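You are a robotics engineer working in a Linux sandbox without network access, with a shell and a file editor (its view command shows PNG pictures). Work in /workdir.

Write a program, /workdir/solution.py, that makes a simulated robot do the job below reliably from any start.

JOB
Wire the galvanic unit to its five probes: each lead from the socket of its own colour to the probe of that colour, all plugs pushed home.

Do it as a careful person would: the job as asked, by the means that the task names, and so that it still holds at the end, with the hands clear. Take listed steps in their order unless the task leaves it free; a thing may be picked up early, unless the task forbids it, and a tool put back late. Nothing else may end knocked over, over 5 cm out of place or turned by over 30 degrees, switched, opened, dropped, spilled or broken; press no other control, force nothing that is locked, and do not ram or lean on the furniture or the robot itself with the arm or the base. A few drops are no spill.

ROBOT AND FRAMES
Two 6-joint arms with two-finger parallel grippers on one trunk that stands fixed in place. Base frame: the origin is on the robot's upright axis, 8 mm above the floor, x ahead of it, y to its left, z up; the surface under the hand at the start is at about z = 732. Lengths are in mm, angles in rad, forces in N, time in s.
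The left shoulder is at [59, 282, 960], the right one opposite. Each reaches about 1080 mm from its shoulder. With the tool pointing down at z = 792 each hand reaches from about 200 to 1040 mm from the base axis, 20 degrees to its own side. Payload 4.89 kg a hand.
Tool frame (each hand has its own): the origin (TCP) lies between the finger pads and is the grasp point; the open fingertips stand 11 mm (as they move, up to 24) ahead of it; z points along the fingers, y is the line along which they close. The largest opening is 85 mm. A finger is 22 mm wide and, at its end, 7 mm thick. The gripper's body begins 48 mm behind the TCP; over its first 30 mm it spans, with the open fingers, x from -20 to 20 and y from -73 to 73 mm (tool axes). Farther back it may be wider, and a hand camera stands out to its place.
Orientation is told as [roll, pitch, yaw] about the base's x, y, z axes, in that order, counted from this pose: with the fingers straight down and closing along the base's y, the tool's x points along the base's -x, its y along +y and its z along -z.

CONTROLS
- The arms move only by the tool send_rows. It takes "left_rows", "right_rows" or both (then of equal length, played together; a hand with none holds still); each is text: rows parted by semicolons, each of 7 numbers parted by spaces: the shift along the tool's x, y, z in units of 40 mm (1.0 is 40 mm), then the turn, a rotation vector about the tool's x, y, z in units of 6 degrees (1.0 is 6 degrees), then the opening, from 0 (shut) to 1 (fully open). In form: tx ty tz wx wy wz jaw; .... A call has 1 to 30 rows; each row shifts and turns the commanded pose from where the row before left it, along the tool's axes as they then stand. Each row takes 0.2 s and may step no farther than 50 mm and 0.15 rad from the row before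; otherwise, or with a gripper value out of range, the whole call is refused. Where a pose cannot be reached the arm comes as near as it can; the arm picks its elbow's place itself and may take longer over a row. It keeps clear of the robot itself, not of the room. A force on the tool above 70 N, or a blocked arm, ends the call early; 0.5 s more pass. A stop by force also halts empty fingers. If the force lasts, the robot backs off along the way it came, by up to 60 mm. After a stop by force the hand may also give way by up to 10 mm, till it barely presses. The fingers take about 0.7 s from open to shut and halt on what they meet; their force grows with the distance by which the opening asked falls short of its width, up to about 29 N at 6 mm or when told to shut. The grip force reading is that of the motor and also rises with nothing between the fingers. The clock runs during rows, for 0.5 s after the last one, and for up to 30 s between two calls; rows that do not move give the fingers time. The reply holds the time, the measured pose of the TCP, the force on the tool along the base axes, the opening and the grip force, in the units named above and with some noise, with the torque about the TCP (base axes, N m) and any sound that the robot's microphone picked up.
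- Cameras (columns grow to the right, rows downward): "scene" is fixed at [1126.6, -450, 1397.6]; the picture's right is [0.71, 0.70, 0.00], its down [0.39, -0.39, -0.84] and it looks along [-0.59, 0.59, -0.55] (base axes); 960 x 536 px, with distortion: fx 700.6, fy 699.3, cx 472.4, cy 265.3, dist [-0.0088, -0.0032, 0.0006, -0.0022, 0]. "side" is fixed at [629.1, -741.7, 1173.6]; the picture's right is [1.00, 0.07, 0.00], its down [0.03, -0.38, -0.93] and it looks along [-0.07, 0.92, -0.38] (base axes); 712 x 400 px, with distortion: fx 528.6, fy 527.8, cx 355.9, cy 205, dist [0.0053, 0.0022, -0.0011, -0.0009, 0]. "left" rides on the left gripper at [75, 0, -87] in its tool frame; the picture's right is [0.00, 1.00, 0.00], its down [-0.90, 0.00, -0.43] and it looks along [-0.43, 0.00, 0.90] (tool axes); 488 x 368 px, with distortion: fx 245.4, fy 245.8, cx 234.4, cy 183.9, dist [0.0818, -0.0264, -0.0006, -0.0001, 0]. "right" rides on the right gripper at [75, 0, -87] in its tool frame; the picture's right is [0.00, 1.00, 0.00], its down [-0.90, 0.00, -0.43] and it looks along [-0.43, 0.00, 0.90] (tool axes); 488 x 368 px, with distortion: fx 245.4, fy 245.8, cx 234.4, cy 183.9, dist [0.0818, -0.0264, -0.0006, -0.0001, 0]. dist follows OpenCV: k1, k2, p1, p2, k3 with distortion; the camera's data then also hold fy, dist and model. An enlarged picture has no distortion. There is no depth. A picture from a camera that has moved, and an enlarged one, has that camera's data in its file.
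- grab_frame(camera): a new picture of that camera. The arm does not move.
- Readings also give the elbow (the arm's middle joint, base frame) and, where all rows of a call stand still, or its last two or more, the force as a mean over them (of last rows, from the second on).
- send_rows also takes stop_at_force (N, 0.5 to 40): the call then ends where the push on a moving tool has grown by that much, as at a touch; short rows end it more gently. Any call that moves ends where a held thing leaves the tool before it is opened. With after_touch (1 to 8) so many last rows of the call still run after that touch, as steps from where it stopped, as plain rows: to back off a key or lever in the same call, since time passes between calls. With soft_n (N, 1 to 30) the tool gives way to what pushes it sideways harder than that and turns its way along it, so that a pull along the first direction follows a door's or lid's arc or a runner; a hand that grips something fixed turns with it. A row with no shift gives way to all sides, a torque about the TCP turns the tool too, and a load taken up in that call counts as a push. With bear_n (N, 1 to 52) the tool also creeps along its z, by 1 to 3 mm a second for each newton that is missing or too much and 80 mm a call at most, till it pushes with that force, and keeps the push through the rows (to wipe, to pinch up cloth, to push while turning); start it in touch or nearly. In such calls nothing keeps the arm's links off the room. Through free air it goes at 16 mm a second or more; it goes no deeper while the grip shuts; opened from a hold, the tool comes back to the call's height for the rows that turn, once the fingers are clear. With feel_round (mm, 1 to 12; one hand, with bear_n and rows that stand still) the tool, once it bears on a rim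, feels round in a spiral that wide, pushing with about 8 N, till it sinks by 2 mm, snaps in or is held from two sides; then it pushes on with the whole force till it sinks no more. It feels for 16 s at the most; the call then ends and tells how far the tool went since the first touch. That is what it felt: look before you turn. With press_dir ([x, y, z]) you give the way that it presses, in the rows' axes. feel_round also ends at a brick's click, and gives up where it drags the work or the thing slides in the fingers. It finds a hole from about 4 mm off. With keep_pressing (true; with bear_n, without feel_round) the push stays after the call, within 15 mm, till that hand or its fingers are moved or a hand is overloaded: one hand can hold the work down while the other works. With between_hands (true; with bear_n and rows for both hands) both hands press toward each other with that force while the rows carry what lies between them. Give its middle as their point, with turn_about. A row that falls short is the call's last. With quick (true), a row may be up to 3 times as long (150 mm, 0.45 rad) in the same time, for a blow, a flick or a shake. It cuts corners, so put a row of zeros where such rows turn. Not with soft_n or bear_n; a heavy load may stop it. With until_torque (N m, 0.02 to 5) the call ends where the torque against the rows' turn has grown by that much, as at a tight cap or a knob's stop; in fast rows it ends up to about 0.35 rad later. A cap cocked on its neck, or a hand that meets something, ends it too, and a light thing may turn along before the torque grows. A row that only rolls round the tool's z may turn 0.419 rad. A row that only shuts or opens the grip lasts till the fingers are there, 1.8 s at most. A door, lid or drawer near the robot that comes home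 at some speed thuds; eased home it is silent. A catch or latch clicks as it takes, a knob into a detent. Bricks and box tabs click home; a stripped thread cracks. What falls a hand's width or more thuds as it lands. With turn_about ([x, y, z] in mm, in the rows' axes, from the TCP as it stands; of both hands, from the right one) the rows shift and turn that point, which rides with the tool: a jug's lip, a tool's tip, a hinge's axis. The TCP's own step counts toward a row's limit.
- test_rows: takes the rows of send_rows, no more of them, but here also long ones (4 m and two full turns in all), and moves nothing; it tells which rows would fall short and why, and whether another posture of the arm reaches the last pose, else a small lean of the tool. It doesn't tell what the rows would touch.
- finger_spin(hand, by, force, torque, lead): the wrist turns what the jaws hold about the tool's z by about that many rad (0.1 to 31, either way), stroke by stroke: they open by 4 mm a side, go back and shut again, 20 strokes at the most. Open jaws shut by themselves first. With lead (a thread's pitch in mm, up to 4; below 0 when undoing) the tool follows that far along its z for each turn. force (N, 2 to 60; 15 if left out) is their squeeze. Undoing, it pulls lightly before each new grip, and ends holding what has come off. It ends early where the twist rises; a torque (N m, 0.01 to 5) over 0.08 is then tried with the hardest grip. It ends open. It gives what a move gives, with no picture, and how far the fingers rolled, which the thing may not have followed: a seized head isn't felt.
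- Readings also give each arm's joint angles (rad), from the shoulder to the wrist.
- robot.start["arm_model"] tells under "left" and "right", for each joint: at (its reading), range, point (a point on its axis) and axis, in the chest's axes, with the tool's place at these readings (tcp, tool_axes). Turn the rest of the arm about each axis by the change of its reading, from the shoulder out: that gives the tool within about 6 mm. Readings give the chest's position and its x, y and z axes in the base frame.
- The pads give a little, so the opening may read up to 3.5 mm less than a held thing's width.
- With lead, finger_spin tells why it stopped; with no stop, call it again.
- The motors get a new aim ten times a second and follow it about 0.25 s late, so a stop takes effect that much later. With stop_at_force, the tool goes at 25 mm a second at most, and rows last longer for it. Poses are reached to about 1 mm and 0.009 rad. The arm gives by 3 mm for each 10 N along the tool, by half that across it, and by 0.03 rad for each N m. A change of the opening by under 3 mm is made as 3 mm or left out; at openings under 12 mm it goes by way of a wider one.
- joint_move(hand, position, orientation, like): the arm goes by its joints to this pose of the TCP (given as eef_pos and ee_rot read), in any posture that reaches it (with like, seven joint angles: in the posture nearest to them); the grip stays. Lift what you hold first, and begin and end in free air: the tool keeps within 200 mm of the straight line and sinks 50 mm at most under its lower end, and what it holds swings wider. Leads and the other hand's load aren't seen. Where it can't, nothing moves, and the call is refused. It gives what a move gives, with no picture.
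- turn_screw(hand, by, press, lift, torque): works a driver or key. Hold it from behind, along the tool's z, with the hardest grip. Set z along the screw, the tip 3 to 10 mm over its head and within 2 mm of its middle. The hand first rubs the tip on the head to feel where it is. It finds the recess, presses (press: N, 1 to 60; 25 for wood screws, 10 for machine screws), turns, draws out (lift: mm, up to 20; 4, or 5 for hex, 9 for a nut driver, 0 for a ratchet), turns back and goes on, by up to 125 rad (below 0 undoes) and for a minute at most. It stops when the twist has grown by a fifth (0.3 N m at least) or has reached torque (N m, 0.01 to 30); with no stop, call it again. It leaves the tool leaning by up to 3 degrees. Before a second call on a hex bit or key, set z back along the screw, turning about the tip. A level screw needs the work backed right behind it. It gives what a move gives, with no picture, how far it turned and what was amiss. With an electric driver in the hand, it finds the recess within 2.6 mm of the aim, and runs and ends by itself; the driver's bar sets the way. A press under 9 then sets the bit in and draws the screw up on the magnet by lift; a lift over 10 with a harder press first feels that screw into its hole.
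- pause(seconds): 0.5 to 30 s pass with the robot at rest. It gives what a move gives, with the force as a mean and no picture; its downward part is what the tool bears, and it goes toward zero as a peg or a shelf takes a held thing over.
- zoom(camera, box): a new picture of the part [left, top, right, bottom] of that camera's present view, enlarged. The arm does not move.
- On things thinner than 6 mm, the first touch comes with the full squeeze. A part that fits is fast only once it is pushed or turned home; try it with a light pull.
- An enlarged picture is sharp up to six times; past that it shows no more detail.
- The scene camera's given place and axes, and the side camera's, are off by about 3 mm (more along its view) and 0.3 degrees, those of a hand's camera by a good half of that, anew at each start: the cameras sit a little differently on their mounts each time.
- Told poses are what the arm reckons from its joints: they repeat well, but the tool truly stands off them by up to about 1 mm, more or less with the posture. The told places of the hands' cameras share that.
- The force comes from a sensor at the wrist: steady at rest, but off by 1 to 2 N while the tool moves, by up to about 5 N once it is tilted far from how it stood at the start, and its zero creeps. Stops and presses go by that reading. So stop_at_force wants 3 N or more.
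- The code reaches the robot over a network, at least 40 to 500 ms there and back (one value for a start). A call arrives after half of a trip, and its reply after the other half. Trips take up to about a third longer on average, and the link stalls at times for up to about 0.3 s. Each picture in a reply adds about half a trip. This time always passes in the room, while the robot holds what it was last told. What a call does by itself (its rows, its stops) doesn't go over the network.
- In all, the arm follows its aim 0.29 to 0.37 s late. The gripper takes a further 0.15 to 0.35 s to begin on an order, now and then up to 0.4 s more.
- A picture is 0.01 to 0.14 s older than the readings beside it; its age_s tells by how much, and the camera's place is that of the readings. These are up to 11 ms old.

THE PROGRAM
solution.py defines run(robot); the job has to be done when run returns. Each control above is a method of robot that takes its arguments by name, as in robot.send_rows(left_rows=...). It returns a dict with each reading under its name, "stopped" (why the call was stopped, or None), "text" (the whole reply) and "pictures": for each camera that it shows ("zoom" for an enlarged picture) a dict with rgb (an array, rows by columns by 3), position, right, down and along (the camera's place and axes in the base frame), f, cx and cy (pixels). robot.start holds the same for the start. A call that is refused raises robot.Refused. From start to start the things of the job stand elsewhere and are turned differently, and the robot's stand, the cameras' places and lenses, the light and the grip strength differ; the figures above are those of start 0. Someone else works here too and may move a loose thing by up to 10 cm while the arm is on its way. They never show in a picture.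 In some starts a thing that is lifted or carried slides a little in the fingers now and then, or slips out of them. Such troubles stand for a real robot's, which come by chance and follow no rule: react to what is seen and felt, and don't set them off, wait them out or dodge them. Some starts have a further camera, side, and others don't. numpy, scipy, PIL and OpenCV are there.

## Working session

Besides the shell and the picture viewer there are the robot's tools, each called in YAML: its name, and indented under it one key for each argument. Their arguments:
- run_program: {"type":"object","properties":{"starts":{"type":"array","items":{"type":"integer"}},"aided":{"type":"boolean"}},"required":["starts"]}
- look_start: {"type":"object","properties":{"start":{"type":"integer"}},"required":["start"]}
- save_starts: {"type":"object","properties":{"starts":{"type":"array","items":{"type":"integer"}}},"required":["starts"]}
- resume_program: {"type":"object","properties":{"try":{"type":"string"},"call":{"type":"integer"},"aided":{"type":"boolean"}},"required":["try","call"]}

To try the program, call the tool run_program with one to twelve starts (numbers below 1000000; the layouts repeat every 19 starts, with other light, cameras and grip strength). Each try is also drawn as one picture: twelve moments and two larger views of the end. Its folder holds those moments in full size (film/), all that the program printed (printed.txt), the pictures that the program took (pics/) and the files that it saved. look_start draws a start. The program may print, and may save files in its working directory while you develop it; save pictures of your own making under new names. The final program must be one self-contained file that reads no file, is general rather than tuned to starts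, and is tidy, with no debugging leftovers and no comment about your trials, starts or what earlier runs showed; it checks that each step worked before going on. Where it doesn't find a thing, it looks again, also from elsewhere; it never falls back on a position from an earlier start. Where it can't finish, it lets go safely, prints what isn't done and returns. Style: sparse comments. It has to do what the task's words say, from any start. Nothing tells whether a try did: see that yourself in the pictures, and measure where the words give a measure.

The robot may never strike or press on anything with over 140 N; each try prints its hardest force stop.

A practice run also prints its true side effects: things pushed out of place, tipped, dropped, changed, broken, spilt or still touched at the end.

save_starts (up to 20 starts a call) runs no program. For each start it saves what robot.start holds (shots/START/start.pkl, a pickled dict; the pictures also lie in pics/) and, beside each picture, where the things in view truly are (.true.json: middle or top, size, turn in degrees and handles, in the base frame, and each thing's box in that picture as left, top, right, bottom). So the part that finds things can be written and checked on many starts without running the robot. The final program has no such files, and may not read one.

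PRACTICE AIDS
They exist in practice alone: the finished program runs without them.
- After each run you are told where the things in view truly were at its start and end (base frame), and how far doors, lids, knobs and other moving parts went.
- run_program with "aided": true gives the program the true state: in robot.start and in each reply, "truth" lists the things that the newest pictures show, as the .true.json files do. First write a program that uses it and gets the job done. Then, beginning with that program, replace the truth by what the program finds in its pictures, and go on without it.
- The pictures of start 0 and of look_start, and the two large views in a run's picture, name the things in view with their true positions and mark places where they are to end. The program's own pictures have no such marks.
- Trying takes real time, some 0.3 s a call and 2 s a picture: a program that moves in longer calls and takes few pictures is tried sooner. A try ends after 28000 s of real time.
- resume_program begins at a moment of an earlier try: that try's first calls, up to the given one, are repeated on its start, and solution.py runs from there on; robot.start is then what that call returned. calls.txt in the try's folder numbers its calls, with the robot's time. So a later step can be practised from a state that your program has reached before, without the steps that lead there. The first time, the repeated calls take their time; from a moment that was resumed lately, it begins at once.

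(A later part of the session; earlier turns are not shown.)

```bash
cd /workdir; cat dev/p3_task.py
```

```text
# --------------------------------------------------------------------- job

OPEN, EMPTY, PAD, GRIP_BACK, STANDOFF, HOVER = 23.0, 1.2, 11.0, 22.0, 6.0, 45.0
GRIP_HOLDS, FIRMEST = 18.5, 54.0
ROUNDS, GOES, UNHELD = 3, 8, 1000
POKES = ((0, 0), (0, 2), (0, -2), (1.8, 1), (-1.8, 1), (1.8, -1), (-1.8, -1), (0, 4), (0, -4))
Grasp = namedtuple("Grasp", "pose tilt")
# Where a hand has a plug: the barrel's front in the tool frame, and the tilt of the fingers to it.
Hold = namedtuple("Hold", "arm colour front tilt")


def over(pose, rise=60.0):
    """The pose drawn back along the fingers till it is that much higher."""
    return shifted(pose, pose[1][:, 2] * rise / pose[1][2, 2])


def stations(home, inward):
    """Above the socket, in line before it, and home."""
    ready = shifted(home, -(PIN + STANDOFF) * inward)
    return [shifted(ready, HOVER * UP), ready, home]


def signed(values):
    return sorted({s * v for v in values for s in (1, -1)}, key=abs)


def pin_axis(tilt):
    return np.array([np.cos(np.radians(tilt)), 0, np.sin(np.radians(tilt))])


def nose_rise(dip):
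    """How much higher than usual a lying plug's front is, when its pin dips by that many degrees."""
    return BARREL * max(np.sin(np.radians(-dip)), 0) + PLUG_RADIUS * (np.cos(np.radians(dip)) - 1)


def cord_needed(anchor, place):
    """Length of cord from a point to a plug at this place, with the bend that leads into it."""
    way = placed(place, (-BARREL - RELIEF, 0, 0)) - anchor
    return norm(way) + 10 * np.arccos(unit(way) @ heading(place[3])) ** 2


def usual_hold(arm, colour, back=GRIP_BACK):
    return Hold(arm, colour, back * pin_axis(5) + (0, 0, FINGER - PLUG_RADIUS), 5)


class Wiring(Bench):
    def __init__(self, robot):
        super().__init__(robot)
        self.carrier = self.origin = self.presser = None
        self.cords, self.unseen = {}, None
        self.forget_plug()

    def forget_plug(self):
        """Clears what is known of the plug at hand: where it was laid, how it dips, and if it is hard to take."""
        self.laid_at, self.dip, self.awkward = None, 0, False

    # Finding things

    def set_level(self, level):
        self.level = level
        for fixture in self.known():
            fixture.place[2] = level

    def by_distance(self, point):
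        return sorted(self.arms, key=lambda arm: norm(arm.base - point))

    def room_pictures(self):
        focus = np.array([700.0, 0, self.level])
        for camera in ("scene", "side"):
            if camera in self.robot.start["pictures"]:
                picture = Picture(self.robot.grab_frame(camera=camera)["pictures"][camera], focus)
                self.hide_fixtures(picture)
                yield picture

    def locate(self, fixture):
        """Seeks a fixture with the room's cameras, then all over the table, and measures it from close by."""
        before, fixture.place = fixture.place, None
        guesses = [g for picture in self.room_pictures() for g in fixture.guesses(picture, self.level)[:1]]
        places = [g[1] for g in sorted(guesses, key=lambda g: -g[0]) if g[0] > 2.4] + [before] * (before is not None)
        places += [np.r_[placed(f.place, (x, 0, 0)), f.place[3]] for f in self.known() for x in (-280, 280)]
        places += [np.r_[p, np.pi / 2] for p in grid((500, 750), (0, 280, -280, 540, -540), [self.level])]
        fixture.place = before
        for place in places:
            for distance, out in ((250, 0), (290, 0), (280, 90), (280, -70), (270, 40)):
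                target, inward = at_height(place, self.level + fixture.top), heading(place[3] + np.pi / 2)
                picture = self.look(self.by_distance(target), target - out * inward, inward, distance)
                if not picture:
                    break
                level = (fixture.order or fixture.identify(picture, self.level)) and fixture.track(picture, self.level)
                if level and norm(fixture.place[:2] - target[:2]) < 45:
                    self.set_level(self.level if any(arm.touches for arm in self.arms) else level)
                    fixture.lost = False
                    return
                hints = [fixture.place] if level else [g[1] for g in fixture.guesses(picture, self.level) if g[0] > 1.9]
                if not hints:
                    break
                place = hints[0]
        raise Setback(f"the {fixture.name} sockets were not found")

    def outer(self, fixture):
        """Sign of the fixture's end that points away from the other one."""
        return -np.sign(sum(local(fixture.place, f.place[:3])[0] for f in self.fixtures))

    def apron(self, fixture):
        return placed(fixture.place, (55 * self.outer(fixture), -120, 0))

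    def overview(self, arms, target, ahead):
        """Looks at the tray round a point, notes where the cords lie, and returns the picture."""
        picture = self.look(arms, target, ahead)
        if picture:
            for fixture in self.fixtures:
                fixture.track(picture, self.level, slack=15)
            self.hide_fixtures(picture)
            span = np.arange(-280, 281, 2.0)
            ground = at_height(target, self.level + 3) + np.stack(np.meshgrid(span, span, 0), -1).reshape(-1, 3)
            pixels = picture.project(ground)
            self.cords = {c: ground[read(picture.mask(c), pixels) > 0.5] for c in COLOURS}
            self.unseen = ground[read(picture.clear, pixels) < 0.5]
        return picture

    def plugs_in(self, picture, colour, fixture):
        """The loose plugs of a colour in an overview, the clearest and nearest to the fixture first."""
        plugs = [p for p in (find_plugs(picture, colour, self.level) if picture else ())
                 if norm(p.place[:3] - picture.focus) < 240]
        return sorted(plugs, key=lambda p: norm(p.place[:3] - fixture.place[:3]) - 600 * min(p.score, 1.35))

    def search_points(self, colour, fixture):
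        if self.laid_at is not None:
            yield self.laid_at
        yield self.apron(fixture)
        around = np.vstack([placed(f.place, grid((-160, 0, 160), (-60, -230), [0])) for f in self.fixtures])
        for picture in self.room_pictures():
            for plug in find_plugs(picture, colour, self.level)[:3]:
                if plug.score > 1.2 and cdist([plug.place[:3]], around).min() < 200:
                    yield plug.place[:3]
        yield from sorted(around, key=lambda p: norm(p - fixture.place[:3]))[:9]

    def find(self, arm, colour, fixture):
        ahead = heading(fixture.place[3]) * self.outer(fixture)
        for target in self.search_points(colour, fixture):
            picture = self.overview([arm, self.other(arm)], target, ahead)
            plugs = self.plugs_in(picture, colour, fixture)
            D.plugs("overview", picture, plugs, colour, self.level)  # dbg
            if plugs:
                return plugs[0]
        return None

    def sequence(self):
        """The sockets in a good order: near leads before far ones, and first the end that leaves least slack."""
        spans, depths = {}, {}
        for fixture, other in itertools.permutations(self.fixtures[::-1]):
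            target = self.apron(fixture)
            picture = self.overview(self.by_distance(target), target, heading(fixture.place[3]) * self.outer(fixture))
            for colour in COLOURS:
                for plug in self.plugs_in(picture, colour, fixture)[:1]:
                    spans[colour, other] = norm(plug.place[:3] - other.socket(colour))
                    depths[colour] = -local(fixture.place, plug.place[:3])[1]
        return [(colour, fixture) for colour in sorted(COLOURS, key=lambda c: depths.get(c, np.inf))
                for fixture in sorted(self.fixtures, key=lambda f: -spans.get((colour, f), 0))]

    def clutter(self, plug, back, reach):
        """Area of other cords in a patch beside and across the plug."""
        area = 0
        for colour, points in self.cords.items():
            x, y, _ = np.abs(local(plug.place, points) + (back, 0, 0)).T
            inner = PLUG_RADIUS + 4 if colour in (plug.colour, "black") else -1
            area += 4 * np.sum((x < PAD + 1) & (inner < y) & (y < reach))
        return area

    # Planning

    def grasp_at(self, point, yaw, tilt, roll):
        """The grasp of a point with the fingertips down on the tray."""
        axes = tool_axes(heading(yaw), tilt, roll)
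        height = self.level - fingertips(axes, OPEN)[:, 2].min()
        return Grasp(over((point, axes), height - point[2]), tilt)

    def can_grasp(self, arm, pose, reach):
        return self.fits(arm, [over(pose), pose], OPEN, room=min(reach, 5), reach=reach)

    def home_pose(self, hold, fixture, roll):
        axes = tool_axes(fixture.inward, hold.tilt, roll)
        level = np.median(hold.arm.touches) if hold.arm.touches else self.level
        return at_height(fixture.socket(hold.colour), level + SOCKET_HEIGHT) - axes @ hold.front, axes

    def seating_rolls(self, hold, fixture, reach):
        """The hand's rolls about the pin at which it can plug the socket, each with its way in."""
        for roll in signed(range(0, 36, 5)):
            way = stations(self.home_pose(hold, fixture, roll), fixture.inward)
            if self.fits(hold.arm, way, OPEN, room=-1.5, reach=reach):
                yield roll, way

    def direct_grasp(self, arm, plug, fixture, reach=7.0):
        """A grasp of the barrel with which this arm can also push the plug home."""
        front = plug.place[:3] + UP * nose_rise(self.dip)
        point = front - GRIP_BACK * turn(UP, plug.place[3]) @ pin_axis(-self.dip)
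        options = itertools.product((5, 0, 10, 15), signed((0, 3, 6, 9)))
        for tilt, roll in sorted(options, key=lambda o: abs(o[0] - 4) + 2 * abs(o[1])):
            grasp = self.grasp_at(point, plug.place[3], tilt - self.dip, roll)
            hold = Hold(arm, plug.colour, (front - grasp.pose[0]) @ grasp.pose[1], tilt)
            if (tilt + 1.7 * abs(roll) <= 21 and self.can_grasp(arm, grasp.pose, reach)
                    and any(self.seating_rolls(hold, fixture, reach + 2))):
                return grasp
        return None

    def rough_grasp(self, arm, plug, back, reach=7.0):
        """A grasp, slanting if need be, that is good enough to lay the plug elsewhere."""
        point = placed(plug.place, (-back, 0, 0))
        options = itertools.product((0, 180), signed((0, 10, 20)), range(-30, 51, 10), signed((0, 6, 12)))
        for flip, yaw, tilt, roll in sorted(options, key=lambda o: np.abs(o) @ (0.1, 3, 1, 3.5)):
            grasp = self.grasp_at(point, plug.place[3] + np.radians(flip + yaw), tilt, roll)
            if self.can_grasp(arm, grasp.pose, reach):
                return grasp
        return None

    def presses(self, hold, fixture, way, budget=np.inf):
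        """Costs and poses that set the other hand's shut fingertips on the fixture, the firmest first."""
        arm, swept = self.other(hold.arm), np.vstack([hold.arm.spheres(p, OPEN) for p in way])
        apart = 20 + self.caution / 2
        options = [(1.5 * norm(rest[:2] - (fixture.offset(hold.colour), 55)) + 0.0006 * lean ** 3, rest, lean, angle)
                   for rest in fixture.rests for lean in (0, 12, 22, 30, 37, 43, 49, 55, 62)
                   for angle in (range(0, 360, 15) if lean else [0])]
        for cost, rest, lean, angle in sorted((o for o in options if o[0] < budget), key=lambda o: o[0]):
            spot, leaning = placed(fixture.place, rest), tool_axes(heading(fixture.place[3] + np.radians(angle)), lean)
            z = leaning[:, 2]
            wrist = np.array([(*(spot - back * z), 41) for back in (136, 204, 282)])
            if gap(wrist, swept) < apart or arm.reach(arm.posed(spot - FINGER * z, z, 0.0)) < 0:
                continue
            for spin in range(4):
                axes = leaning @ turn(UP, spin * np.pi / 2)
                tips = fingertips(axes, 0)
                pose = spot - tips[tips[:, 2] < tips[:, 2].min() + 0.1].mean(0), axes
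                poses = [pose, shifted(pose, 35 * UP)]
                if (abs(arm.twist(pose)) < 2.8 and all(gap(arm.spheres(p, 0), swept) > apart for p in poses)
                        and self.fits(arm, poses, 0, room=2, first=FINGER_SPHERES)):
                    yield cost, pose

    def teamwork(self, hold, fixture, reach, barred=()):
        """The cost, roll and way in of the plugging hand that best let the other one hold the fixture."""
        best = np.inf, None, None
        for roll, way in self.seating_rolls(hold, fixture, reach):
            strain = abs(roll) + 0.1 * roll ** 2
            budget = best[0] - strain
            if roll not in barred and budget > 0:
                cost = next(self.presses(hold, fixture, way, budget), [UNHELD])[0]
                if cost < budget:
                    best = cost + strain, roll, way
        return best

    def worker(self, fixture, colour):
        """The arm that can plug this socket while the other holds the fixture."""
        for arm in self.by_distance(placed(fixture.place, (90 * self.outer(fixture), -120, 0))):
            if self.teamwork(usual_hold(arm, colour), fixture, 9)[0] < UNHELD:
                return arm
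        return self.by_distance(fixture.socket(colour))[0]

    def anchors(self, colour):
        return [f.socket(colour, BARREL + RELIEF) for f in self.fixtures if colour in f.filled]

    def obstacles(self, colour):
        return cKDTree(np.vstack([self.unseen, *(points for c, points in self.cords.items() if c != colour)]))

    def staging_spots(self, fixture, height):
        return placed(fixture.place, grid(range(-150, 151, 15), range(-195, -74, 5), [height]))

    def staging_pose(self, arm, worker, plug, grasp, fixture):
        """Where `arm` is to lay the plug down, so that `worker` can take it and push it home."""
        taken, length = self.obstacles(plug.colour), grid(np.arange(-GRIP_BACK - 6, 9, 6), [0], [0])
        options = [(spot, np.radians(angle)) for spot in self.staging_spots(fixture, PLUG_RADIUS)
                   for angle in signed((0, 30, 60, 90, 135, 180)) if norm(spot - plug.place[:3]) > 12]
        margins = [taken.query(placed(np.r_[spot, plug.place[3] + angle], length), k=[4])[0].min() for spot, angle in options]
        costs = [norm(spot - placed(plug.place, (20, 0, 0))) + 100 * abs(angle) + 1.5 * max(29 - margin, 0) ** 2
                 for (spot, angle), margin in zip(options, margins)]
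        plugging = worker.twist(self.home_pose(usual_hold(worker, plug.colour), fixture, 0))
        for spot, angle in (options[k] for k in np.argsort(costs)):
            place = np.r_[spot, plug.place[3] + angle]
            pose = spot + turn(UP, angle) @ (grasp.pose[0] - plug.place[:3]), turn(UP, angle) @ grasp.pose[1]
            later = (self.grasp_at(placed(place, (-GRIP_BACK, 0, 0)), place[3], tilt, 0) for tilt in (0, 8))
            if (all(cord_needed(anchor, place) < CORD - 25 for anchor in self.anchors(plug.colour))
                    and abs(arm.twist(pose) - arm.twist(grasp.pose)) < abs(angle) + 1
< truncated lines 283-449 >
... 25 * UP), 0):
                self.presser = arm
                self.slide(arm, -15 * UP)
                if not self.slide(arm, -20 * UP, stride=2, stop_at_force=6)["stopped"]:
                    raise Setback(f"the hand did not meet the {fixture.name}")
                D.log("press", arm.side, local(fixture.place, pose[0]), "z", pose[1][:, 2] @ turn(UP, fixture.place[3]), "met", arm.pose[0][2] - pose[0][2])  # dbg
                self.bear_down(fixture)
                return True
        D.log("NOTE UNHELD")  # dbg
        return False

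    def bear_down(self, fixture):
        arm = self.presser
        if arm and arm.force[2] < 20:
            self.send(arm, [arm.aim] * 10, bear_n=fixture.press, press_dir=(-UP @ arm.aim[1]).tolist(), keep_pressing=True)

    def stop_holding_down(self):
        arm, self.presser = self.presser, None
        if arm:
            self.slide(arm, 55 * UP, stride=10, rest=1)

    def line_up(self, hold, fixture):
        """Brings the hand over the socket and has the other one hold the fixture down.

        Returns the hand's roll, and by how much its camera sees things too high.
        """
        arm = hold.arm

        def check(roll, home):
            self.check_grip()
            focus = at_height(fixture.socket(hold.colour), self.level + fixture.top)
            level = fixture.track(self.picture(arm, focus), self.level)
            if not level:
                fixture.lost = True
                raise Setback(f"the {fixture.name} sockets are not where they were seen")
            now = self.home_pose(hold, fixture, roll)
            return level if norm(now[0] - home[0]) < 9 and norm(turn_between(now[1], home[1])) < 0.06 else None

        barred = []
        for _ in range(6):
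            cost, roll, way = self.teamwork(hold, fixture, 3, barred)
            if way is None:
                break
            self.stop_holding_down()
            self.make_way(arm, way)
            self.go(arm, way[0], None if self.carrier else OPEN, stride=30)
            if not check(roll, way[2]):
                continue
            if self.hold_down(hold, fixture, way) or cost >= UNHELD:
                level = check(roll, way[2])
                if level:
                    return roll, level - self.level
            else:
                barred.append(roll)
        raise Setback(f"the hand could not be brought to the {hold.colour} socket")

    def see_held(self, hold):
        """How far the barrel's front lies from where the hold has it, and by how many degrees the pin dips."""
        position, axes = hold.arm.pose
        guess = np.r_[position + axes @ hold.front, bearing(axes @ pin_axis(hold.tilt))]
        picture = self.picture(hold.arm, guess[:3], reach=20)
        picture.shade(picture.clear, grid((-30, PAD), (-20, 20), (0, FINGER)) @ axes.T + position)
        place, support = fit_barrel(picture, hold.colour, guess, (0, 1, 2))
        front, dip = fit_rim(picture, place)
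        D.held(picture, place, support, (front - guess[:3]) @ axes, hold, guess, dip)  # dbg
        if support < 0.15 or abs(hold.arm.width - 2 * PLUG_RADIUS) > 1.3:
            raise Setback(f"the {hold.colour} plug does not sit right in the fingers")
        return (front - guess[:3]) @ axes, dip * (abs(dip) > 1.5)

    def gauge(self, hold, lens_error):
        """The hold as the hand's camera now sees it.

        Sideways, the camera errs alike for plug and socket; the height is the one felt, unless the plug has slid.
        """
        moved, dip = self.see_held(hold)
        if abs(dip) > 9:
            self.dip = np.degrees(np.arcsin(-self.origin[1][2] @ pin_axis(hold.tilt + dip)))
            raise Setback(f"the {hold.colour} plug sits aslant and needs another grip")
        swing = pin_axis(hold.tilt + dip) - pin_axis(hold.tilt)
        sunk = moved[2] + lens_error - 0.7 - hold.front[0] * swing[2]
        if np.hypot(moved[1], sunk) > 6.5:
            raise Setback(f"the {hold.colour} plug has slid in the fingers")
        front = hold.front + (moved[0], moved[1], hold.front[0] * swing[2] + 0.7 * sunk * (sunk > 3.5))
        if abs(dip) > 3:
            return hold._replace(front=front, tilt=hold.tilt + dip)
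        return hold._replace(front=front + PIN * swing)

    def push(self, arm, fixture, unloaded, most, end):
        """Pushes on by steps, giving way to side forces, till a snap, a force or a place; then eases off and opens."""
        inward, self.snapped = fixture.inward, False

        def force():
            return (unloaded - arm.force) @ inward

        def step(length):
            self.bear_down(fixture)
            aside = arm.force - unloaded + force() * inward
            aside -= np.clip(aside, -0.8, 0.8)
            length *= 1.0 if norm(aside) < 3 or self.snapped else 0.4
            self.slide(arm, length * inward + np.clip(0.3 * aside, -1.5, 1.5), stride=1.5, rest=3)

        for _ in range(24):
            if self.snapped or force() > most or (end - arm.pose[0]) @ inward < 0:
                break
            step(2.2)
        if self.snapped:
            step(2.6)
        for _ in range(3):
            if force() > 6:
                strain = arm.pose[0] - arm.aim[0]
                self.slide(arm, strain * (force() - 3) / force() * 0.85, stride=2.5, rest=3)
        self.grip(arm, OPEN)
        return self.snapped

    def enters(self, arm, start, inward, unloaded):
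        """Moves the pin gently on from before the socket, and back if it meets the rim; tells whether it went in."""
        self.check_grip()
        self.send(arm, [shifted(start, way * inward) for way in (0, 0, 1.5, 3, 3)])
        line = start[0] + 0.8 * (arm.aim[0] - arm.pose[0])
        for way in STANDOFF + np.arange(2.5, 14, 1.8):
            self.slide(arm, line + way * inward - arm.aim[0], stride=1.2, rest=3)
            depth = (arm.pose[0] - start[0]) @ inward - STANDOFF
            if depth > 5.6:
                return True
            if (unloaded - arm.force) @ inward > (8.5 if depth < 3.5 else 13):
                break
        D.log("MISS")  # dbg
        self.slide(arm, start[0] - arm.aim[0], stride=4)
        return False

    def insert(self, arm, fixture, home):
        """Feels the pin into its socket; returns the force that was read before the touch."""
        inward, across = fixture.inward, heading(fixture.place[3])
        hover, ready, _ = stations(home, inward)
        self.settle(arm)
        self.send(arm, arm.between(arm.aim, ready, 20) + [ready] * 3)
        unloaded = arm.force
        D.zero(arm, home, inward)  # dbg
        if any(self.enters(arm, shifted(ready, aside * across + rise * UP), inward, unloaded) for aside, rise in POKES):
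            self.check_grip()
            self.carrier = None
            return unloaded
        self.slide(arm, -5 * inward)
        self.slide(arm, hover[0] - ready[0])
        raise Setback("the pin did not find its socket")

    def press_home(self, arm, colour, fixture, end, most=FIRMEST):
        """Takes a plug that is part way in behind its barrel and pushes against that; tells whether it snapped."""
        for back in (9, 13):
            start = shifted(end, -back * fixture.inward)
            self.settle(arm)
            self.send(arm, arm.between(arm.aim, start, 12) + [start] * 3)
            unloaded = arm.force
            D.log("NOTE BEHIND")  # dbg
            D.zero(arm, end, fixture.inward)  # dbg
            self.grip(arm, 0)
            if arm.width > EMPTY and (arm.width < 1.6 * PLUG_RADIUS or back == 13):
                return self.push(arm, fixture, unloaded, most, end[0] + 10 * fixture.inward)
            self.grip(arm, OPEN)
        fixture.filled.discard(colour)
        self.leave(arm, fixture)
        raise Setback(f"the {colour} plug did not stay in its socket")

    def leave(self, arm, fixture):
        D.zero(None, None, None)  # dbg
        above = over(arm.aim, 50)
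        self.slide(arm, above[0] - arm.aim[0] - np.clip(1.3 * arm.reach(above) - 4, -14, 12) * fixture.inward, stride=15)
        self.stop_holding_down()

    def connect(self, colour, fixture):
        """One go at a socket: plugs it, or else lays its plug ready for the next go."""
        arm = self.worker(fixture, colour)
        D.log("=====", colour, fixture.name, arm.side)  # dbg
        tolerated = 45 if self.laid_at is None else np.inf
        plug = self.find(arm, colour, fixture)
        if plug: D.log("crowding", self.clutter(plug, GRIP_BACK, OPEN / 2 + 7) + self.clutter(plug, -2, 13), "at", local(fixture.place, plug.place[:3]), np.degrees(plug.place[3] - fixture.place[3]) % 360)  # dbg
        if (plug is None or self.awkward or not self.direct_grasp(arm, plug, fixture)
                or self.clutter(plug, GRIP_BACK, OPEN / 2 + 7) + self.clutter(plug, -2, 13) > tolerated):
            self.awkward = False
            if not (plug and self.fetch(arm, plug, fixture)):
                self.drag(arm, colour, plug, fixture)
            return
        hold = self.pick(arm, plug, fixture)
        for _ in range(3):
            roll, lens_error = self.line_up(hold, fixture)
            planned, hold = hold, self.gauge(hold, lens_error)
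            if hold.tilt == planned.tilt:
                break
        else:
            raise Setback(f"the {colour} plug keeps turning in the fingers")
        D.log("NOTE roll", roll, "e%.1f" % lens_error)  # dbg
        home = self.home_pose(hold, fixture, roll)
        behind = shifted(home, (hold.front[0] - BARREL - PAD) * fixture.inward)
        unloaded = self.insert(arm, fixture, home)
        fixture.filled.add(colour)
        if (self.push(arm, fixture, unloaded, GRIP_HOLDS, home[0] + 3 * fixture.inward)
                or self.press_home(arm, colour, fixture, behind)):
            fixture.latched.add(colour)
        self.leave(arm, fixture)

    def reseat(self, colour, fixture):
        hold = usual_hold(self.worker(fixture, colour), colour, BARREL + PAD)
        D.log("=====", colour, fixture.name, hold.arm.side, "again")  # dbg
        fixture.filled.discard(colour)
        try:
            roll, _ = self.line_up(hold, fixture)
        finally:
            fixture.filled.add(colour)
        most = 30 if colour in fixture.latched else FIRMEST
        if self.press_home(hold.arm, colour, fixture, self.home_pose(hold, fixture, roll), most):
            fixture.latched.add(colour)
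        self.leave(hold.arm, fixture)

    def inspect(self, fixture):
        """Looks at the sockets from above, notes which are empty, and returns those whose plugs stand out."""
        near, far = self.by_distance(placed(fixture.place, (0, -25, SOCKET_HEIGHT)))
        for arm, out in ((near, 25), (near, 45), (far, 45), (near, 80), (far, 80)):
            picture = self.look([arm], placed(fixture.place, (0, -out, SOCKET_HEIGHT)), fixture.inward, 250)
            level = picture and fixture.track(picture, self.level)
            if level and local(fixture.place, picture.eye)[1] < -10:
                break
            if picture and not level:
                self.locate(fixture)
        else:
            raise Setback(f"the {fixture.name} sockets could not be checked")
        proud = []
        for colour in COLOURS:
            seat = np.r_[fixture.socket(colour) + over(arm.pose, level - self.level)[0] - arm.pose[0],
                         bearing(fixture.inward)]
            picture = self.picture(arm, placed(seat, (-BARREL / 2, 0, 0)), reach=42)
            place, support = fit_barrel(picture, colour, seat, (0, 1), starts=(0, -4, -8, -12))
            cover = picture.sample(picture.mask(colour, 1.2 if colour == "black" else 2.0), placed(place, grid((-22, -17, -12), (-4, 0, 4), [0])))
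            D.seated(picture, place, support, cover.mean(), local(seat, place[:3]), colour, seat)  # dbg
            if support < 0.3 and cover.mean() < 0.6 or cover.mean() < 0.2:
                fixture.filled.discard(colour)
                fixture.latched.discard(colour)
            elif colour in fixture.filled and (local(seat, place[:3])[0] < -1.0
                                               or support < 0.7 and colour not in fixture.latched):
                proud.append(colour)
        return proud

    def free_hands(self):
        """Lets go of everything and lifts both hands off the work."""
        D.zero(None, None, None)  # dbg
        self.stop_holding_down()
        if self.carrier and self.carrier.width > EMPTY:
            try:
                self.lay_down(self.carrier, self.origin)
            except Setback as trouble:
                print(trouble)
        self.carrier = None
        for arm in self.arms:
            if arm.opening < OPEN and arm.width > EMPTY:
                self.grip(arm, OPEN)
            if arm.pose[0][2] < self.level + 70:
                self.lift(arm)

    def attempt(self, *steps):
        """Runs steps, each a method with its arguments; after a setback it frees the hands and returns None."""
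        for step, *arguments in steps:
            try:
                result = step(*arguments)
            except (Setback, self.robot.Refused) as trouble:
                print(trouble)
                D.trouble(self, trouble)  # dbg
                return self.attempt([self.free_hands]) if step != self.free_hands else None
        return result

    def work(self, *step):
        return self.attempt(*([self.locate, f] for f in reversed(self.fixtures) if f.lost), step)

    def wire(self):
        """Returns the sockets whose plugs are not home."""
        sockets = self.work(self.sequence) or self.work(self.sequence)
        if not sockets:
            return list(itertools.product(COLOURS, self.fixtures))
        proud = []
        for _ in range(ROUNDS):
            for colour, fixture in proud:
                self.work(self.reseat, colour, fixture)
            for colour, fixture in sockets:
                self.forget_plug()
                for _ in range(GOES):
                    if D.enough(self): return sockets  # dbg
                    if colour not in fixture.filled:
                        self.work(self.connect, colour, fixture)
            proud = [(colour, f) for f in self.fixtures for colour in self.work(self.inspect, f) or ()]
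            undone = proud + [(colour, fixture) for colour, fixture in sockets if colour not in fixture.filled]
            if not undone:
                break
        return undone

    def withdraw(self, arm):
        if arm.pose[0][2] < self.level + 300:
            any(self.travel(arm, pose) for pose in itertools.islice(self.rest_poses(arm), 4))


def run(robot):
    D.start(robot)  # dbg
    job = Wiring(robot)
    D.preset(job)  # dbg
    undone = job.wire()
    for arm in job.arms * 2:
        job.attempt([job.withdraw, arm])
    print("Not done: " + ", ".join(f"{c} plug at the {f.name}" for c, f in undone) if undone else "All plugs are home.")
```

```bash
cd /workdir; sed -n 280,452p dev/p3_task.py
```

```text
            later = (self.grasp_at(placed(place, (-GRIP_BACK, 0, 0)), place[3], tilt, 0) for tilt in (0, 8))
            if (all(cord_needed(anchor, place) < CORD - 25 for anchor in self.anchors(plug.colour))
                    and abs(arm.twist(pose) - arm.twist(grasp.pose)) < abs(angle) + 1
                    and any(self.can_grasp(worker, g.pose, 14) and abs(worker.twist(g.pose) - plugging) < 3 for g in later)
                    and self.can_grasp(arm, pose, 4)):
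                return pose
        raise Setback(f"there is no free place for the {plug.colour} plug")

    def cord_grasps(self, colour, near):
        """Arms and poses that pinch a free stretch of the cord, the nearest to a point first."""
        points, taken = self.cords[colour], self.obstacles(colour)
        for point in sorted(points[::3], key=lambda p: norm(p - near)):
            stretch = points[np.linalg.norm(points - point, axis=1) < 20]
            if len(stretch) < 20 or taken.query(point, k=[4])[0][0] < 20:
                continue
            _, spread, axes = np.linalg.svd(stretch - stretch.mean(0), full_matrices=False)
            if spread[1] > 0.16 * spread[0]:
                continue
            for arm, flip in itertools.product(self.by_distance(point), (0, np.pi)):
                pose = self.grasp_at(stretch.mean(0), bearing(axes[0]) + flip, 0, 0).pose
                if self.can_grasp(arm, pose, 7):
                    yield arm, pose

    # Picking up and laying down

    def lift(self, arm, rise=60.0, **options):
        return self.slide(arm, over(arm.aim, rise)[0] - arm.aim[0], **options)

    def hover(self, arm, pose, opening=None):
        self.make_way(arm, [over(pose), pose])
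        self.go(arm, over(pose), opening, stride=30 if self.carrier else 45)

    def touch_down(self, arm, pose):
        """Lowers the fingertips till they just meet something, and returns the level felt."""
        doubt = 5.0 if arm.touches else 12.0
        self.settle(arm)
        self.send(arm, arm.between(arm.aim, over(pose, 14 + doubt), 25))
        path = arm.between(arm.aim, shifted(pose, doubt * UP), 5)
        path += [shifted(pose, z * UP) for z in np.arange(doubt - 1, -doubt - 12, -1.0)]
        if not self.send(arm, path, stop_at_force=4)["stopped"]:
            raise Setback("the fingers did not meet the tray")
        arm.aim = at_height(pose[0], arm.pose[0][2]), pose[1]
        level = arm.pose[0][2] + fingertips(pose[1], OPEN)[:, 2].min()
        D.log("touch", arm.side, level, "level", self.level)  # dbg
        self.slide(arm, 0.7 * UP)
        return level

    def sight(self, arm, plug, plan):
        """Hovers over a plug till a close look confirms its place; returns it with its grasp."""
        grasp = plan(plug, 7.0)
        for _ in range(3):
            if grasp is None:
                break
            self.hover(arm, grasp.pose, OPEN)
            picture = self.picture(arm, plug.place[:3], reach=75)
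            self.hide_fixtures(picture)
            plugs = find_plugs(picture, plug.colour, self.level)
            if not plugs:
                place, support = fit_barrel(picture, plug.colour, plug.place, (0, 1, 3), dip=self.dip)
                plugs = [plug._replace(place=place)] if support > 0.5 else []
                D.log("NOTE edges%.2f" % support)  # dbg
            D.plugs("hover", picture, plugs, plug.colour, self.level)  # dbg
            if not plugs:
                break
            plug = min(plugs, key=lambda p: norm(p.place[:3] - picture.focus))
            if self.dip:
                plug = plug._replace(place=fit_barrel(picture, plug.colour, plug.place, (0, 1, 3), dip=self.dip)[0])
            grasp = plan(plug, 2.0)
            if (grasp and norm(over(grasp.pose)[0] - arm.aim[0]) < 14
                    and norm(turn_between(grasp.pose[1], arm.aim[1])) < 0.22):
                return plug, grasp
        raise Setback(f"the {plug.colour} plug is not where it was seen")

    def carry(self, arm):
        self.carrier, self.origin = arm, arm.aim
        self.forget_plug()
        if self.lift(arm, 70, stop_at_force=12)["stopped"] and arm.width > EMPTY:
            self.slide(arm, self.origin[0] - arm.aim[0], stop_at_force=5)
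            self.carrier = None
            raise Setback("what the fingers took does not come free")
        self.check_grip()

    def check_grip(self):
        if self.carrier and self.carrier.width < EMPTY:
            self.carrier = None
            raise Setback("the lead slipped out of the fingers")

    def pick(self, arm, plug, fixture):
        plug, grasp = self.sight(arm, plug, lambda p, reach: self.direct_grasp(arm, p, fixture, reach))
        level = self.touch_down(arm, grasp.pose)
        if abs(level - self.level) > (2.5 if any(a.touches for a in self.arms) else 11):
            self.awkward = True
            raise Setback(f"the {plug.colour} plug does not lie free on the tray")
        self.grip(arm, 0)
        if abs(arm.width - 2 * PLUG_RADIUS) > 1.3:
            self.awkward = arm.width > 2 * PLUG_RADIUS
            raise Setback(f"the {plug.colour} plug was not gripped cleanly")
        arm.touches.append(level)
        self.set_level(np.median(self.arms[0].touches + self.arms[1].touches))
        position, axes = arm.pose
        front, across = at_height(plug.place, level + PLUG_RADIUS + 0.4) - position, heading(plug.place[3] + np.pi / 2)
        front -= across * (front @ axes[:, 1]) / (across @ axes[:, 1])
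        hold = Hold(arm, plug.colour, (front + UP * nose_rise(self.dip)) @ axes, grasp.tilt + self.dip)
        self.carry(arm)
        return hold

    def lay_down(self, arm, pose):
        self.hover(arm, pose)
        self.send(arm, arm.between(arm.aim, over(pose, 22), 20))
        self.send(arm, arm.between(arm.aim, shifted(pose, 1.5 * UP), 3), stop_at_force=5)
        self.carrier, self.laid_at = None, at_height(pose[0], self.level)
        self.grip(arm, OPEN)
        self.lift(arm)

    def fetch(self, worker, plug, fixture):
        """Lays a plug that is far off or hemmed in at a handier place; tells whether it could."""
        back = min((14, 22, 6, -2, 29), key=lambda b: self.clutter(plug, b, OPEN / 2 + 7) // 30)
        grasps = {arm: self.rough_grasp(arm, plug, back) for arm in (worker, self.other(worker))}
        if not any(grasps.values()):
            return False
        arm = min((a for a in grasps if grasps[a]), key=lambda a: grasps[a].pose[1][2, 2])
        self.overview([arm], placed(fixture.place, (-30 * self.outer(fixture), -160, 0)), fixture.inward)
        plug, grasp = self.sight(arm, plug, lambda p, reach: self.rough_grasp(arm, p, back, reach))
        goal = self.staging_pose(arm, worker, plug, grasp, fixture)
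        D.log("NOTE fetch", arm.side, "back", back, "tilt", grasp.tilt, "by", (goal[0] - grasp.pose[0]) @ turn(UP, fixture.place[3]), np.degrees(norm(turn_between(grasp.pose[1], goal[1]))))  # dbg
        level = self.touch_down(arm, grasp.pose)
        self.grip(arm, 0)
        if arm.width > 2 * PLUG_RADIUS + 1.3 and level < self.level + 2:
            self.grip(arm, OPEN)
            self.slide(arm, 4.2 * UP)
            self.grip(arm, 0)
        if not 2 < arm.width < 2 * PLUG_RADIUS + 1.3:
            self.grip(arm, OPEN)
            self.lift(arm)
            return False
        self.carry(arm)
        self.lay_down(arm, goal)
        return True

    def drag(self, worker, colour, plug, fixture):
        """Takes a lead by its cord and draws its loose end onto open tray."""
        middle = placed(fixture.place, (-30 * self.outer(fixture), -160, 0))
        target = middle if plug is None else (middle + placed(plug.place, (-70, 0, 0))) / 2
        self.overview([worker, self.other(worker)], target, fixture.inward)
        end = placed(fixture.place, (250 * self.outer(fixture), -120, 0)) if plug is None else plug.place[:3]
        taken = self.obstacles(colour)
        for arm, pose in itertools.islice(self.cord_grasps(colour, end), 20):
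            goals = [(at_height(spot, pose[0][2]), pose[1]) for spot in self.staging_spots(fixture, 0)]
            goals = [g for g in goals if norm(g[0] - pose[0]) > 45 and self.can_grasp(arm, g[0], 7)
                     and all(norm(g[0] - a) < max(norm(pose[0] - a), CORD - 60 - 1.5 * norm(pose[0] - end))
                             for a in self.anchors(colour))]
            if goals:
                goal = max(goals, key=lambda g: min(taken.query(at_height(g[0], self.level), k=[4])[0][0], 45)
                           + 0.3 * min(norm(g[0] - end) - norm(pose[0] - end), 70) - 0.1 * norm(g[0] - middle))
                D.log("NOTE drag", arm.side, local(fixture.place, pose[0]), local(fixture.place, goal[0]))  # dbg
                self.hover(arm, pose, OPEN)
                self.touch_down(arm, pose)
                self.grip(arm, 0)
                self.carry(arm)
                self.lay_down(arm, goal)
                return
        raise Setback(f"the {colour} lead cannot be taken anywhere")

    # Plugging in

    def hold_down(self, hold, fixture, way):
        """Has the other hand bear down on the fixture; tells whether it got there."""
        arm = self.other(hold.arm)
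        for _, pose in itertools.islice(self.presses(hold, fixture, way), 14):
            if self.travel(arm, shifted(pose, 25 * UP), 0):
                self.presser = arm
                self.slide(arm, -15 * UP)
                if not self.slide(arm, -20 * UP, stride=2, stop_at_force=6)["stopped"]:
```

```bash
cd /workdir; cat dev/p2_motion.py
```

```text
# ------------------------------------------------------------------ motion

WRIST, UPPER_ARM, FOREARM = 242.1, 425.0, 392.0
FINGER_SPHERES, HAND_SPHERES, FOREARM_SPHERES = 12, 34, slice(46, 57)
BALL = np.array([unit(p) for p in grid(*[(-1, 0, 1)] * 3) if p.any()])


class Setback(Exception):
    """A step didn't work out."""


def hand_spheres(opening):
    """Spheres (x, y, z, radius) in the tool frame that cover fingers, knuckles, camera and wrist."""
    half = opening / 2
    links = ((half + 9, -24), (0.8 * half + 23, -39), (0.6 * half + 36, -53), (0.35 * half + 49, -66))
    return np.array([(x, s * (half + 5), z, 7.5) for x in (-4, 4) for s in (-1, 1) for z in (16, 6, -5)]
                    + [(x, s * y, z, 12) for x in (-6, 6) for s in (-1, 1) for y, z in links]
                    + [(0, 0, -68, 22), (80, 0, -98, 23), (52, 0, -115, 16), (-38, 0, -100, 24)]
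                    + [(0, 0, z, 41) for z in (-112, -145, -180, -215)] + [(0, 0, -258, 47)], float)


def hand_hulls(opening):
    """Convex parts of the gripper that its own camera sees, in the tool frame."""
    half = opening / 2
    tip = FINGER + 0.5 - (half - 5) ** 2 / 107
    finger = grid((-12, 11.5), (half - 1.5, half + 14), (tip - 45, tip))
    link = np.vstack([grid((-19, 21), (half - 2, half + 25), [tip - 42]), grid((-19, 21), (8, 76), [-66])])
    return [finger, link, finger * (1, -1, 1), link * (1, -1, 1), grid((-38, 22), (-45, 45), (-75, -50))]


def gap(a, b):
    return (cdist(a[:, :3], b[:, :3]) - a[:, 3:] - b[:, 3]).min()


def box_distance(points, boxes):
    return np.linalg.norm(points - np.clip(points, boxes[:, :1], boxes[:, 1:]), axis=-1).min(0)


def eased(count):
    """Shares of a way for this many rows, slower at both ends."""
    k = np.arange(1, count + 1)
    speed = np.minimum(np.minimum(k, k[::-1]), 2.5)
    return np.cumsum(speed) / speed.sum()


class Arm:
    """One arm's geometry, and the pose and opening that it was last told."""

    def __init__(self, side, reading):
        self.side, self.sign = side, 1 if side == "left" else -1
        self.base = np.asarray(reading["chest position"], float) + (60, 420 * self.sign, 0)
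        self.note(reading)
        self.aim, self.opening = self.pose, self.width
        self.touches, self.frame = [], None

    def note(self, reading):
        key = self.side + "_"
        axes = Rotation.from_euler("xyz", reading[key + "ee_rot"]).as_matrix() @ np.diag([-1.0, 1, -1])
        self.pose = np.asarray(reading[key + "eef_pos"], float), axes
        self.width = reading[key + "opening"]
        self.force = np.asarray(reading.get(key + "mean force", reading[key + "ft_force"]), float)

    def plane(self, position, z):
        """Outward direction of the arm's plane, and the axis that leads into the wrist."""
        wrist = position - WRIST * z - self.base
        out = heading(bearing(wrist) + self.sign * np.arcsin(134 / max(norm(wrist[:2]), 134)))
        return out, unit(cross(z, cross(UP, out)))

    def twist(self, pose):
        """Angle of the last joint."""
        link = self.plane(pose[0], pose[1][:, 2])[1]
        return np.arctan2(link @ pose[1][:, 1], -link @ pose[1][:, 0])

    def posed(self, position, z, twist):
        x = turn(z, twist) @ -self.plane(position, z)[1]
        return position, np.column_stack([x, cross(z, x), z])

    def posture(self, pose):
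        """The plane's direction, the elbow and forearm's end in it, and the room left to the limits."""
        z = pose[1][:, 2]
        out, link = self.plane(pose[0], z)
        wrist = pose[0] - WRIST * z - self.base
        r, h = (wrist - 100 * link) @ out, wrist[2] - 100 * link[2]
        bend = np.arccos(np.clip((r * r + h * h - UPPER_ARM ** 2 - FOREARM ** 2) / (2 * UPPER_ARM * FOREARM), -1, 1))
        lean = np.arctan2(r, h) - np.arctan2(FOREARM * np.sin(bend), UPPER_ARM + FOREARM * np.cos(bend))
        nod = np.arctan2(link[2], link @ out) + lean + bend
        angles = (lean + 0.7, 2.75 - bend, nod + 0.2, 4.0 - nod, 3.04 - abs(self.twist(pose)),
                  np.arccos(abs(z @ cross(UP, out))) - 0.4)
        spare = min(UPPER_ARM + FOREARM - 1 - np.hypot(r, h), norm(wrist[:2]) - 270, 100 * min(angles))
        return out, UPPER_ARM * (out * np.sin(lean) + UP * np.cos(lean)), r * out + h * UP, spare

    def reach(self, pose):
        return self.posture(pose)[3]

    def spheres(self, pose, opening):
        out, elbow, end, _ = self.posture(pose)
        inner = -self.sign * cross(UP, out)
        wrist = pose[0] - WRIST * pose[1][:, 2] - self.base
        corner = end + 134 * inner
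        limbs = ((1.2 * wrist - 0.2 * corner, 1.25 * corner - 0.25 * wrist, 47, 5),
                 (corner, end - 25 * inner, 47, 5), (end, elbow, 48, 10),
                 (elbow, elbow + 150 * inner, 68, 3), (elbow + 138 * inner, 138 * inner, 65, 7))
        hand = hand_spheres(opening)
        hand[:, :3] = hand[:, :3] @ pose[1].T + pose[0]
        return np.vstack([hand] + [np.linspace([*(self.base + a), radius], [*(self.base + b), radius], count)
                                   for a, b, radius, count in limbs])

    def blend(self, a, b, share):
        """A pose between two others, by the way that keeps the last joint within its range."""
        z = unit(a[1][:, 2] * (1 - share) + b[1][:, 2] * share)
        return self.posed(a[0] + (b[0] - a[0]) * share, z, self.twist(a) * (1 - share) + self.twist(b) * share)

    def between(self, a, b, stride):
        count = 1 + int(max(norm(b[0] - a[0]) / stride, norm(turn_between(a[1], b[1])) / 0.145))
        while True:
            path = [self.blend(a, b, share) for share in eased(count)]
            if all(norm(q[0] - p[0]) <= stride and norm(turn_between(p[1], q[1])) <= 0.145
                   for p, q in zip([a] + path, path)) or count > 90:
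                return path
            count += 1 + count // 12


def row_text(start, path, opening):
    rows = ([*(a[1].T @ (b[0] - a[0]) / 40), *(turn_between(a[1], b[1]) / np.radians(6)), min(opening / 85, 1)]
            for a, b in zip([start] + path, path))
    return "; ".join(" ".join(f"{value:.5f}" for value in row) for row in rows)


class Bench:
    """The two arms and what they have to keep clear of."""

    def __init__(self, robot):
        self.robot = robot
        self.arms = [Arm(side, robot.start) for side in SIDES]
        self.fixtures = make_fixtures()
        self.level, self.snapped, self.caution = 750.0, False, 0.0
        chest = robot.start["chest position"][2]
        self.stand = np.array([((-100, -556, 0), (170, 556, chest - 160)), ((-35, -35, 0), (35, 35, 2000))], float)

    def other(self, arm):
        return self.arms[arm is self.arms[0]]

    def known(self):
        return [f for f in self.fixtures if f.place is not None]

    def room(self, spheres, first=0):
        """Least distance of an arm's spheres from the stand, the fixtures and (fingers apart) the tray."""
        centres, radii = spheres[:, :3], spheres[:, 3].copy()
        radii[HAND_SPHERES:] += 15 + self.caution
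        radii[FOREARM_SPHERES] += 17
        distances = [box_distance(local(f.place, centres), f.boxes()) for f in self.known()]
        distances.append(box_distance(centres, self.stand) - 15)
        return min((np.min(distances, axis=0) - radii)[first:].min(),
                   (centres[:, 2] - radii)[FINGER_SPHERES:].min() - self.level)

    def fits(self, arm, poses, opening, room, reach=6.0, first=0):
        return (all(arm.reach(p) >= reach for p in poses)
                and all(self.room(arm.spheres(p, opening), first) >= room for p in poses))

    def send(self, arm, path, opening=None, **options):
        """Plays poses as rows and returns the last reply."""
        if opening is not None:
            arm.opening = opening
        for first in range(0, len(path), 30):
            part = path[first:first + 30]
            reply = self.robot.send_rows(**{arm.side + "_rows": row_text(arm.aim, part, arm.opening)}, **options)
            for each in self.arms:
                each.note(reply)
            self.snapped |= "heard: snap" in reply["text"]
            D.sent(self, arm, part, reply, options)  # dbg
            if reply["stopped"] or "out of reach" in reply["text"] or "bear_n" in options:
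                arm.aim = arm.pose
                break
            arm.aim = part[-1]
        if "arm was blocked" in reply["text"]:
            self.caution = min(self.caution + 8, 24)
            raise Setback(f"the {arm.side} arm was blocked")
        return reply

    def slide(self, arm, by, stride=20.0, rest=0, **options):
        """Moves the tool along a straight line."""
        start, count = arm.aim, int(norm(by) / stride) + 1
        path = [shifted(start, by * min(k / count, 1)) for k in range(1, count + rest + 1)]
        reply = self.send(arm, path, **options)
        if "left the tool" in reply["text"]:
            reply = self.send(arm, [p for p in path[:-1] if (p[0] - arm.pose[0]) @ by > 0] + path[-1:], **options)
        if reply["stopped"] and norm(by) > 0:
            arm.aim = shifted(start, by * ((arm.pose[0] - start[0]) @ by) / (by @ by))
        return reply

    def grip(self, arm, opening):
        self.send(arm, [arm.aim], opening)

    def settle(self, arm):
        """In free air: brings the pose last told back in line with the reading."""
        error, twist = arm.pose[0] - arm.aim[0], turn_between(arm.aim[1], arm.pose[1])
        gain = 1.0 if norm(error) > 3 or norm(twist) > 0.02 else 0.4
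        arm.aim = arm.aim[0] + gain * error, arm.aim[1] @ turn(twist, gain)

    def detours(self, arm, start, goal):
        yield []
        for rise in (0, 50, 110, 190):
            z = max(start[0][2], goal[0][2]) + rise
            above = [(at_height(p, z), axes) for p, axes in (start, goal)]
            yield from ([above[0]], [above[1]], above)
        for distance in (70, 160):
            back = [shifted(pose, distance * (0.3 * UP - pose[1][:, 2])) for pose in (start, goal)]
            yield from ([back[0]], [back[1]], back)
        random = np.random.default_rng(0)
        for spread in np.linspace(40, 220, 150):
            yield [shifted(arm.blend(start, goal, share), spread * (random.normal(size=3) * 0.7 + 0.5 * UP))
                   for share in (random.uniform(0, 0.4), random.uniform(0.7, 1))]

    def route(self, arm, goal, opening, stride):
        other = self.other(arm)
        beside = other.spheres(other.pose, other.width)

        def clearance(pose, width):
            spheres = arm.spheres(pose, width)
            return min(self.room(spheres), gap(spheres, beside) - 12, pose[0][2] - self.level - 50)

        ends = [(pose[0], clearance(pose, max(opening, arm.width))) for pose in (arm.aim, goal)]

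        def free(pose):
            needed = min(25, *(room + 0.1 * norm(pose[0] - end) for end, room in ends)) - 4
            return arm.reach(pose) >= min(0, arm.reach(arm.aim)) and clearance(pose, max(opening, arm.width)) >= needed

        refusals = 0
        for vias in self.detours(arm, arm.aim, goal) if arm.reach(goal) >= 0 else ():
            if not all(map(free, vias)):
                continue
            stops = [arm.aim, *vias, goal]
            path = [pose for a, b in zip(stops, stops[1:]) for pose in arm.between(a, b, stride)]
            if all(map(free, path)):
                sparse = path[::-1][::len(path) // 30 + 1][::-1]
                verdict = self.robot.test_rows(**{arm.side + "_rows": row_text(arm.aim, sparse, opening)})
                if "fall short" not in verdict["text"]:
                    return path
                D.log("refused route", verdict["text"][:260])  # dbg
                refusals += 1
                if refusals == 4:
                    break
        return None

    def travel(self, arm, goal, opening=None, stride=45.0):
        """Takes the hand to a pose through free air; tells whether there was a way."""
        self.settle(arm)
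        opening = arm.opening if opening is None else opening
        path = self.route(arm, goal, opening, stride)
        if path is None:
            D.log("no route", arm.side, goal[0], arm.reach(goal))  # dbg
            return False
        reply = self.send(arm, path + [goal], opening)
        if reply["stopped"] or norm(arm.pose[0] - goal[0]) > 6:
            raise Setback(f"the {arm.side} hand was stopped on its way")
        return True

    def go(self, arm, goal, opening=None, stride=45.0):
        if not self.travel(arm, goal, opening, stride):
            raise Setback(f"the {arm.side} hand found no way")

    def rest_poses(self, arm):
        for angle, radius in itertools.product((0, 15, 30, 45, -15, 60, -30), (400, 330)):
            position = at_height(arm.base + radius * heading(np.radians(arm.sign * (angle - 15))), self.level + 330)
            yield arm.posed(position, -UP, np.clip(arm.twist(arm.aim), -2.0, 2.0))

    def make_way(self, arm, poses):
        """Moves the other arm off if it stands near the way to these poses."""
        other = self.other(arm)
        swept = np.vstack([arm.spheres(p, 60) for p in poses + [arm.blend(arm.aim, poses[0], 0.6)]])
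        if gap(swept, other.spheres(other.pose, other.width)) > 70:
            return
        rests = sorted(self.rest_poses(other), key=lambda p: -min(gap(swept, other.spheres(p, other.width)), 90))
        if not any(self.travel(other, pose) for pose in rests[:4]):
            self.go(arm, next(self.rest_poses(arm)))
            self.go(other, rests[0])

    def picture(self, arm, focus, reach=None):
        """A hand's picture with the arms masked out; with a reach, enlarged to that much round the focus."""
        if reach is None or arm.frame is None:
            arm.frame = arm.pose, self.robot.grab_frame(camera=arm.side)["pictures"][arm.side]
        then, data = arm.frame
        if reach is not None:
            same = then[0] + then[1] @ arm.pose[1].T @ (focus - arm.pose[0])
            whole = Picture(data, same)
            size = np.array(whole.clear.shape[::-1])
            half = size / size[1] * np.clip(reach * whole.scale(same), size[1] / 12, size[1] / 2)
            middle = np.clip(whole.project(same), half, size - half)
            box = [int(round(v)) for v in (*(middle - half), *(middle + half))]
            data = self.robot.zoom(camera=arm.side, box=box)["pictures"]["zoom"]
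        picture, other = Picture(data, focus), self.other(arm)
        for hull in hand_hulls(arm.width):
            picture.shade(picture.clear, hull @ arm.pose[1].T + arm.pose[0])
        for *centre, radius in other.spheres(other.pose, other.width):
            if (centre - picture.eye) @ picture.axes[2] > radius + 10:
                picture.shade(picture.clear, centre + BALL * (radius + 3))
        return picture

    def hide_fixtures(self, picture):
        for fixture in self.known():
            for low, high in fixture.boxes():
                corners = placed(fixture.place, grid(*(np.linspace(a - 2, b + 2, 6) for a, b in zip(low, high))))
                ahead = (corners - picture.eye) @ picture.axes[2] > 10
                if ahead.any():
                    picture.shade(picture.clear, corners[ahead])

    def views(self, arm, target, ahead, distance):
        """Poses that show a point from above, the handiest first."""
        options = itertools.product(range(-180, 180, 15), (15, 30, 45), (1.0, 0.8))
        for yaw, tilt, share in sorted(options, key=lambda o: abs(o[0]) + 3 * o[1] - 100 * o[2]):
            axes = tool_axes(turn(UP, np.radians(yaw)) @ ahead, tilt)
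            pose = target - axes @ (LENS + share * distance * unit((-0.3, 0, 0.95))), axes
            if self.fits(arm, [pose], 85, room=35):
                yield pose

    def look(self, arms, target, ahead, distance=290.0):
        """A picture of a point from above, by the first of the arms that can take it."""
        for arm in arms:
            for pose in itertools.islice(self.views(arm, target, ahead, distance), 3):
                self.make_way(arm, [pose])
                if self.travel(arm, pose, 85):
                    return self.picture(arm, target)
        return None
```

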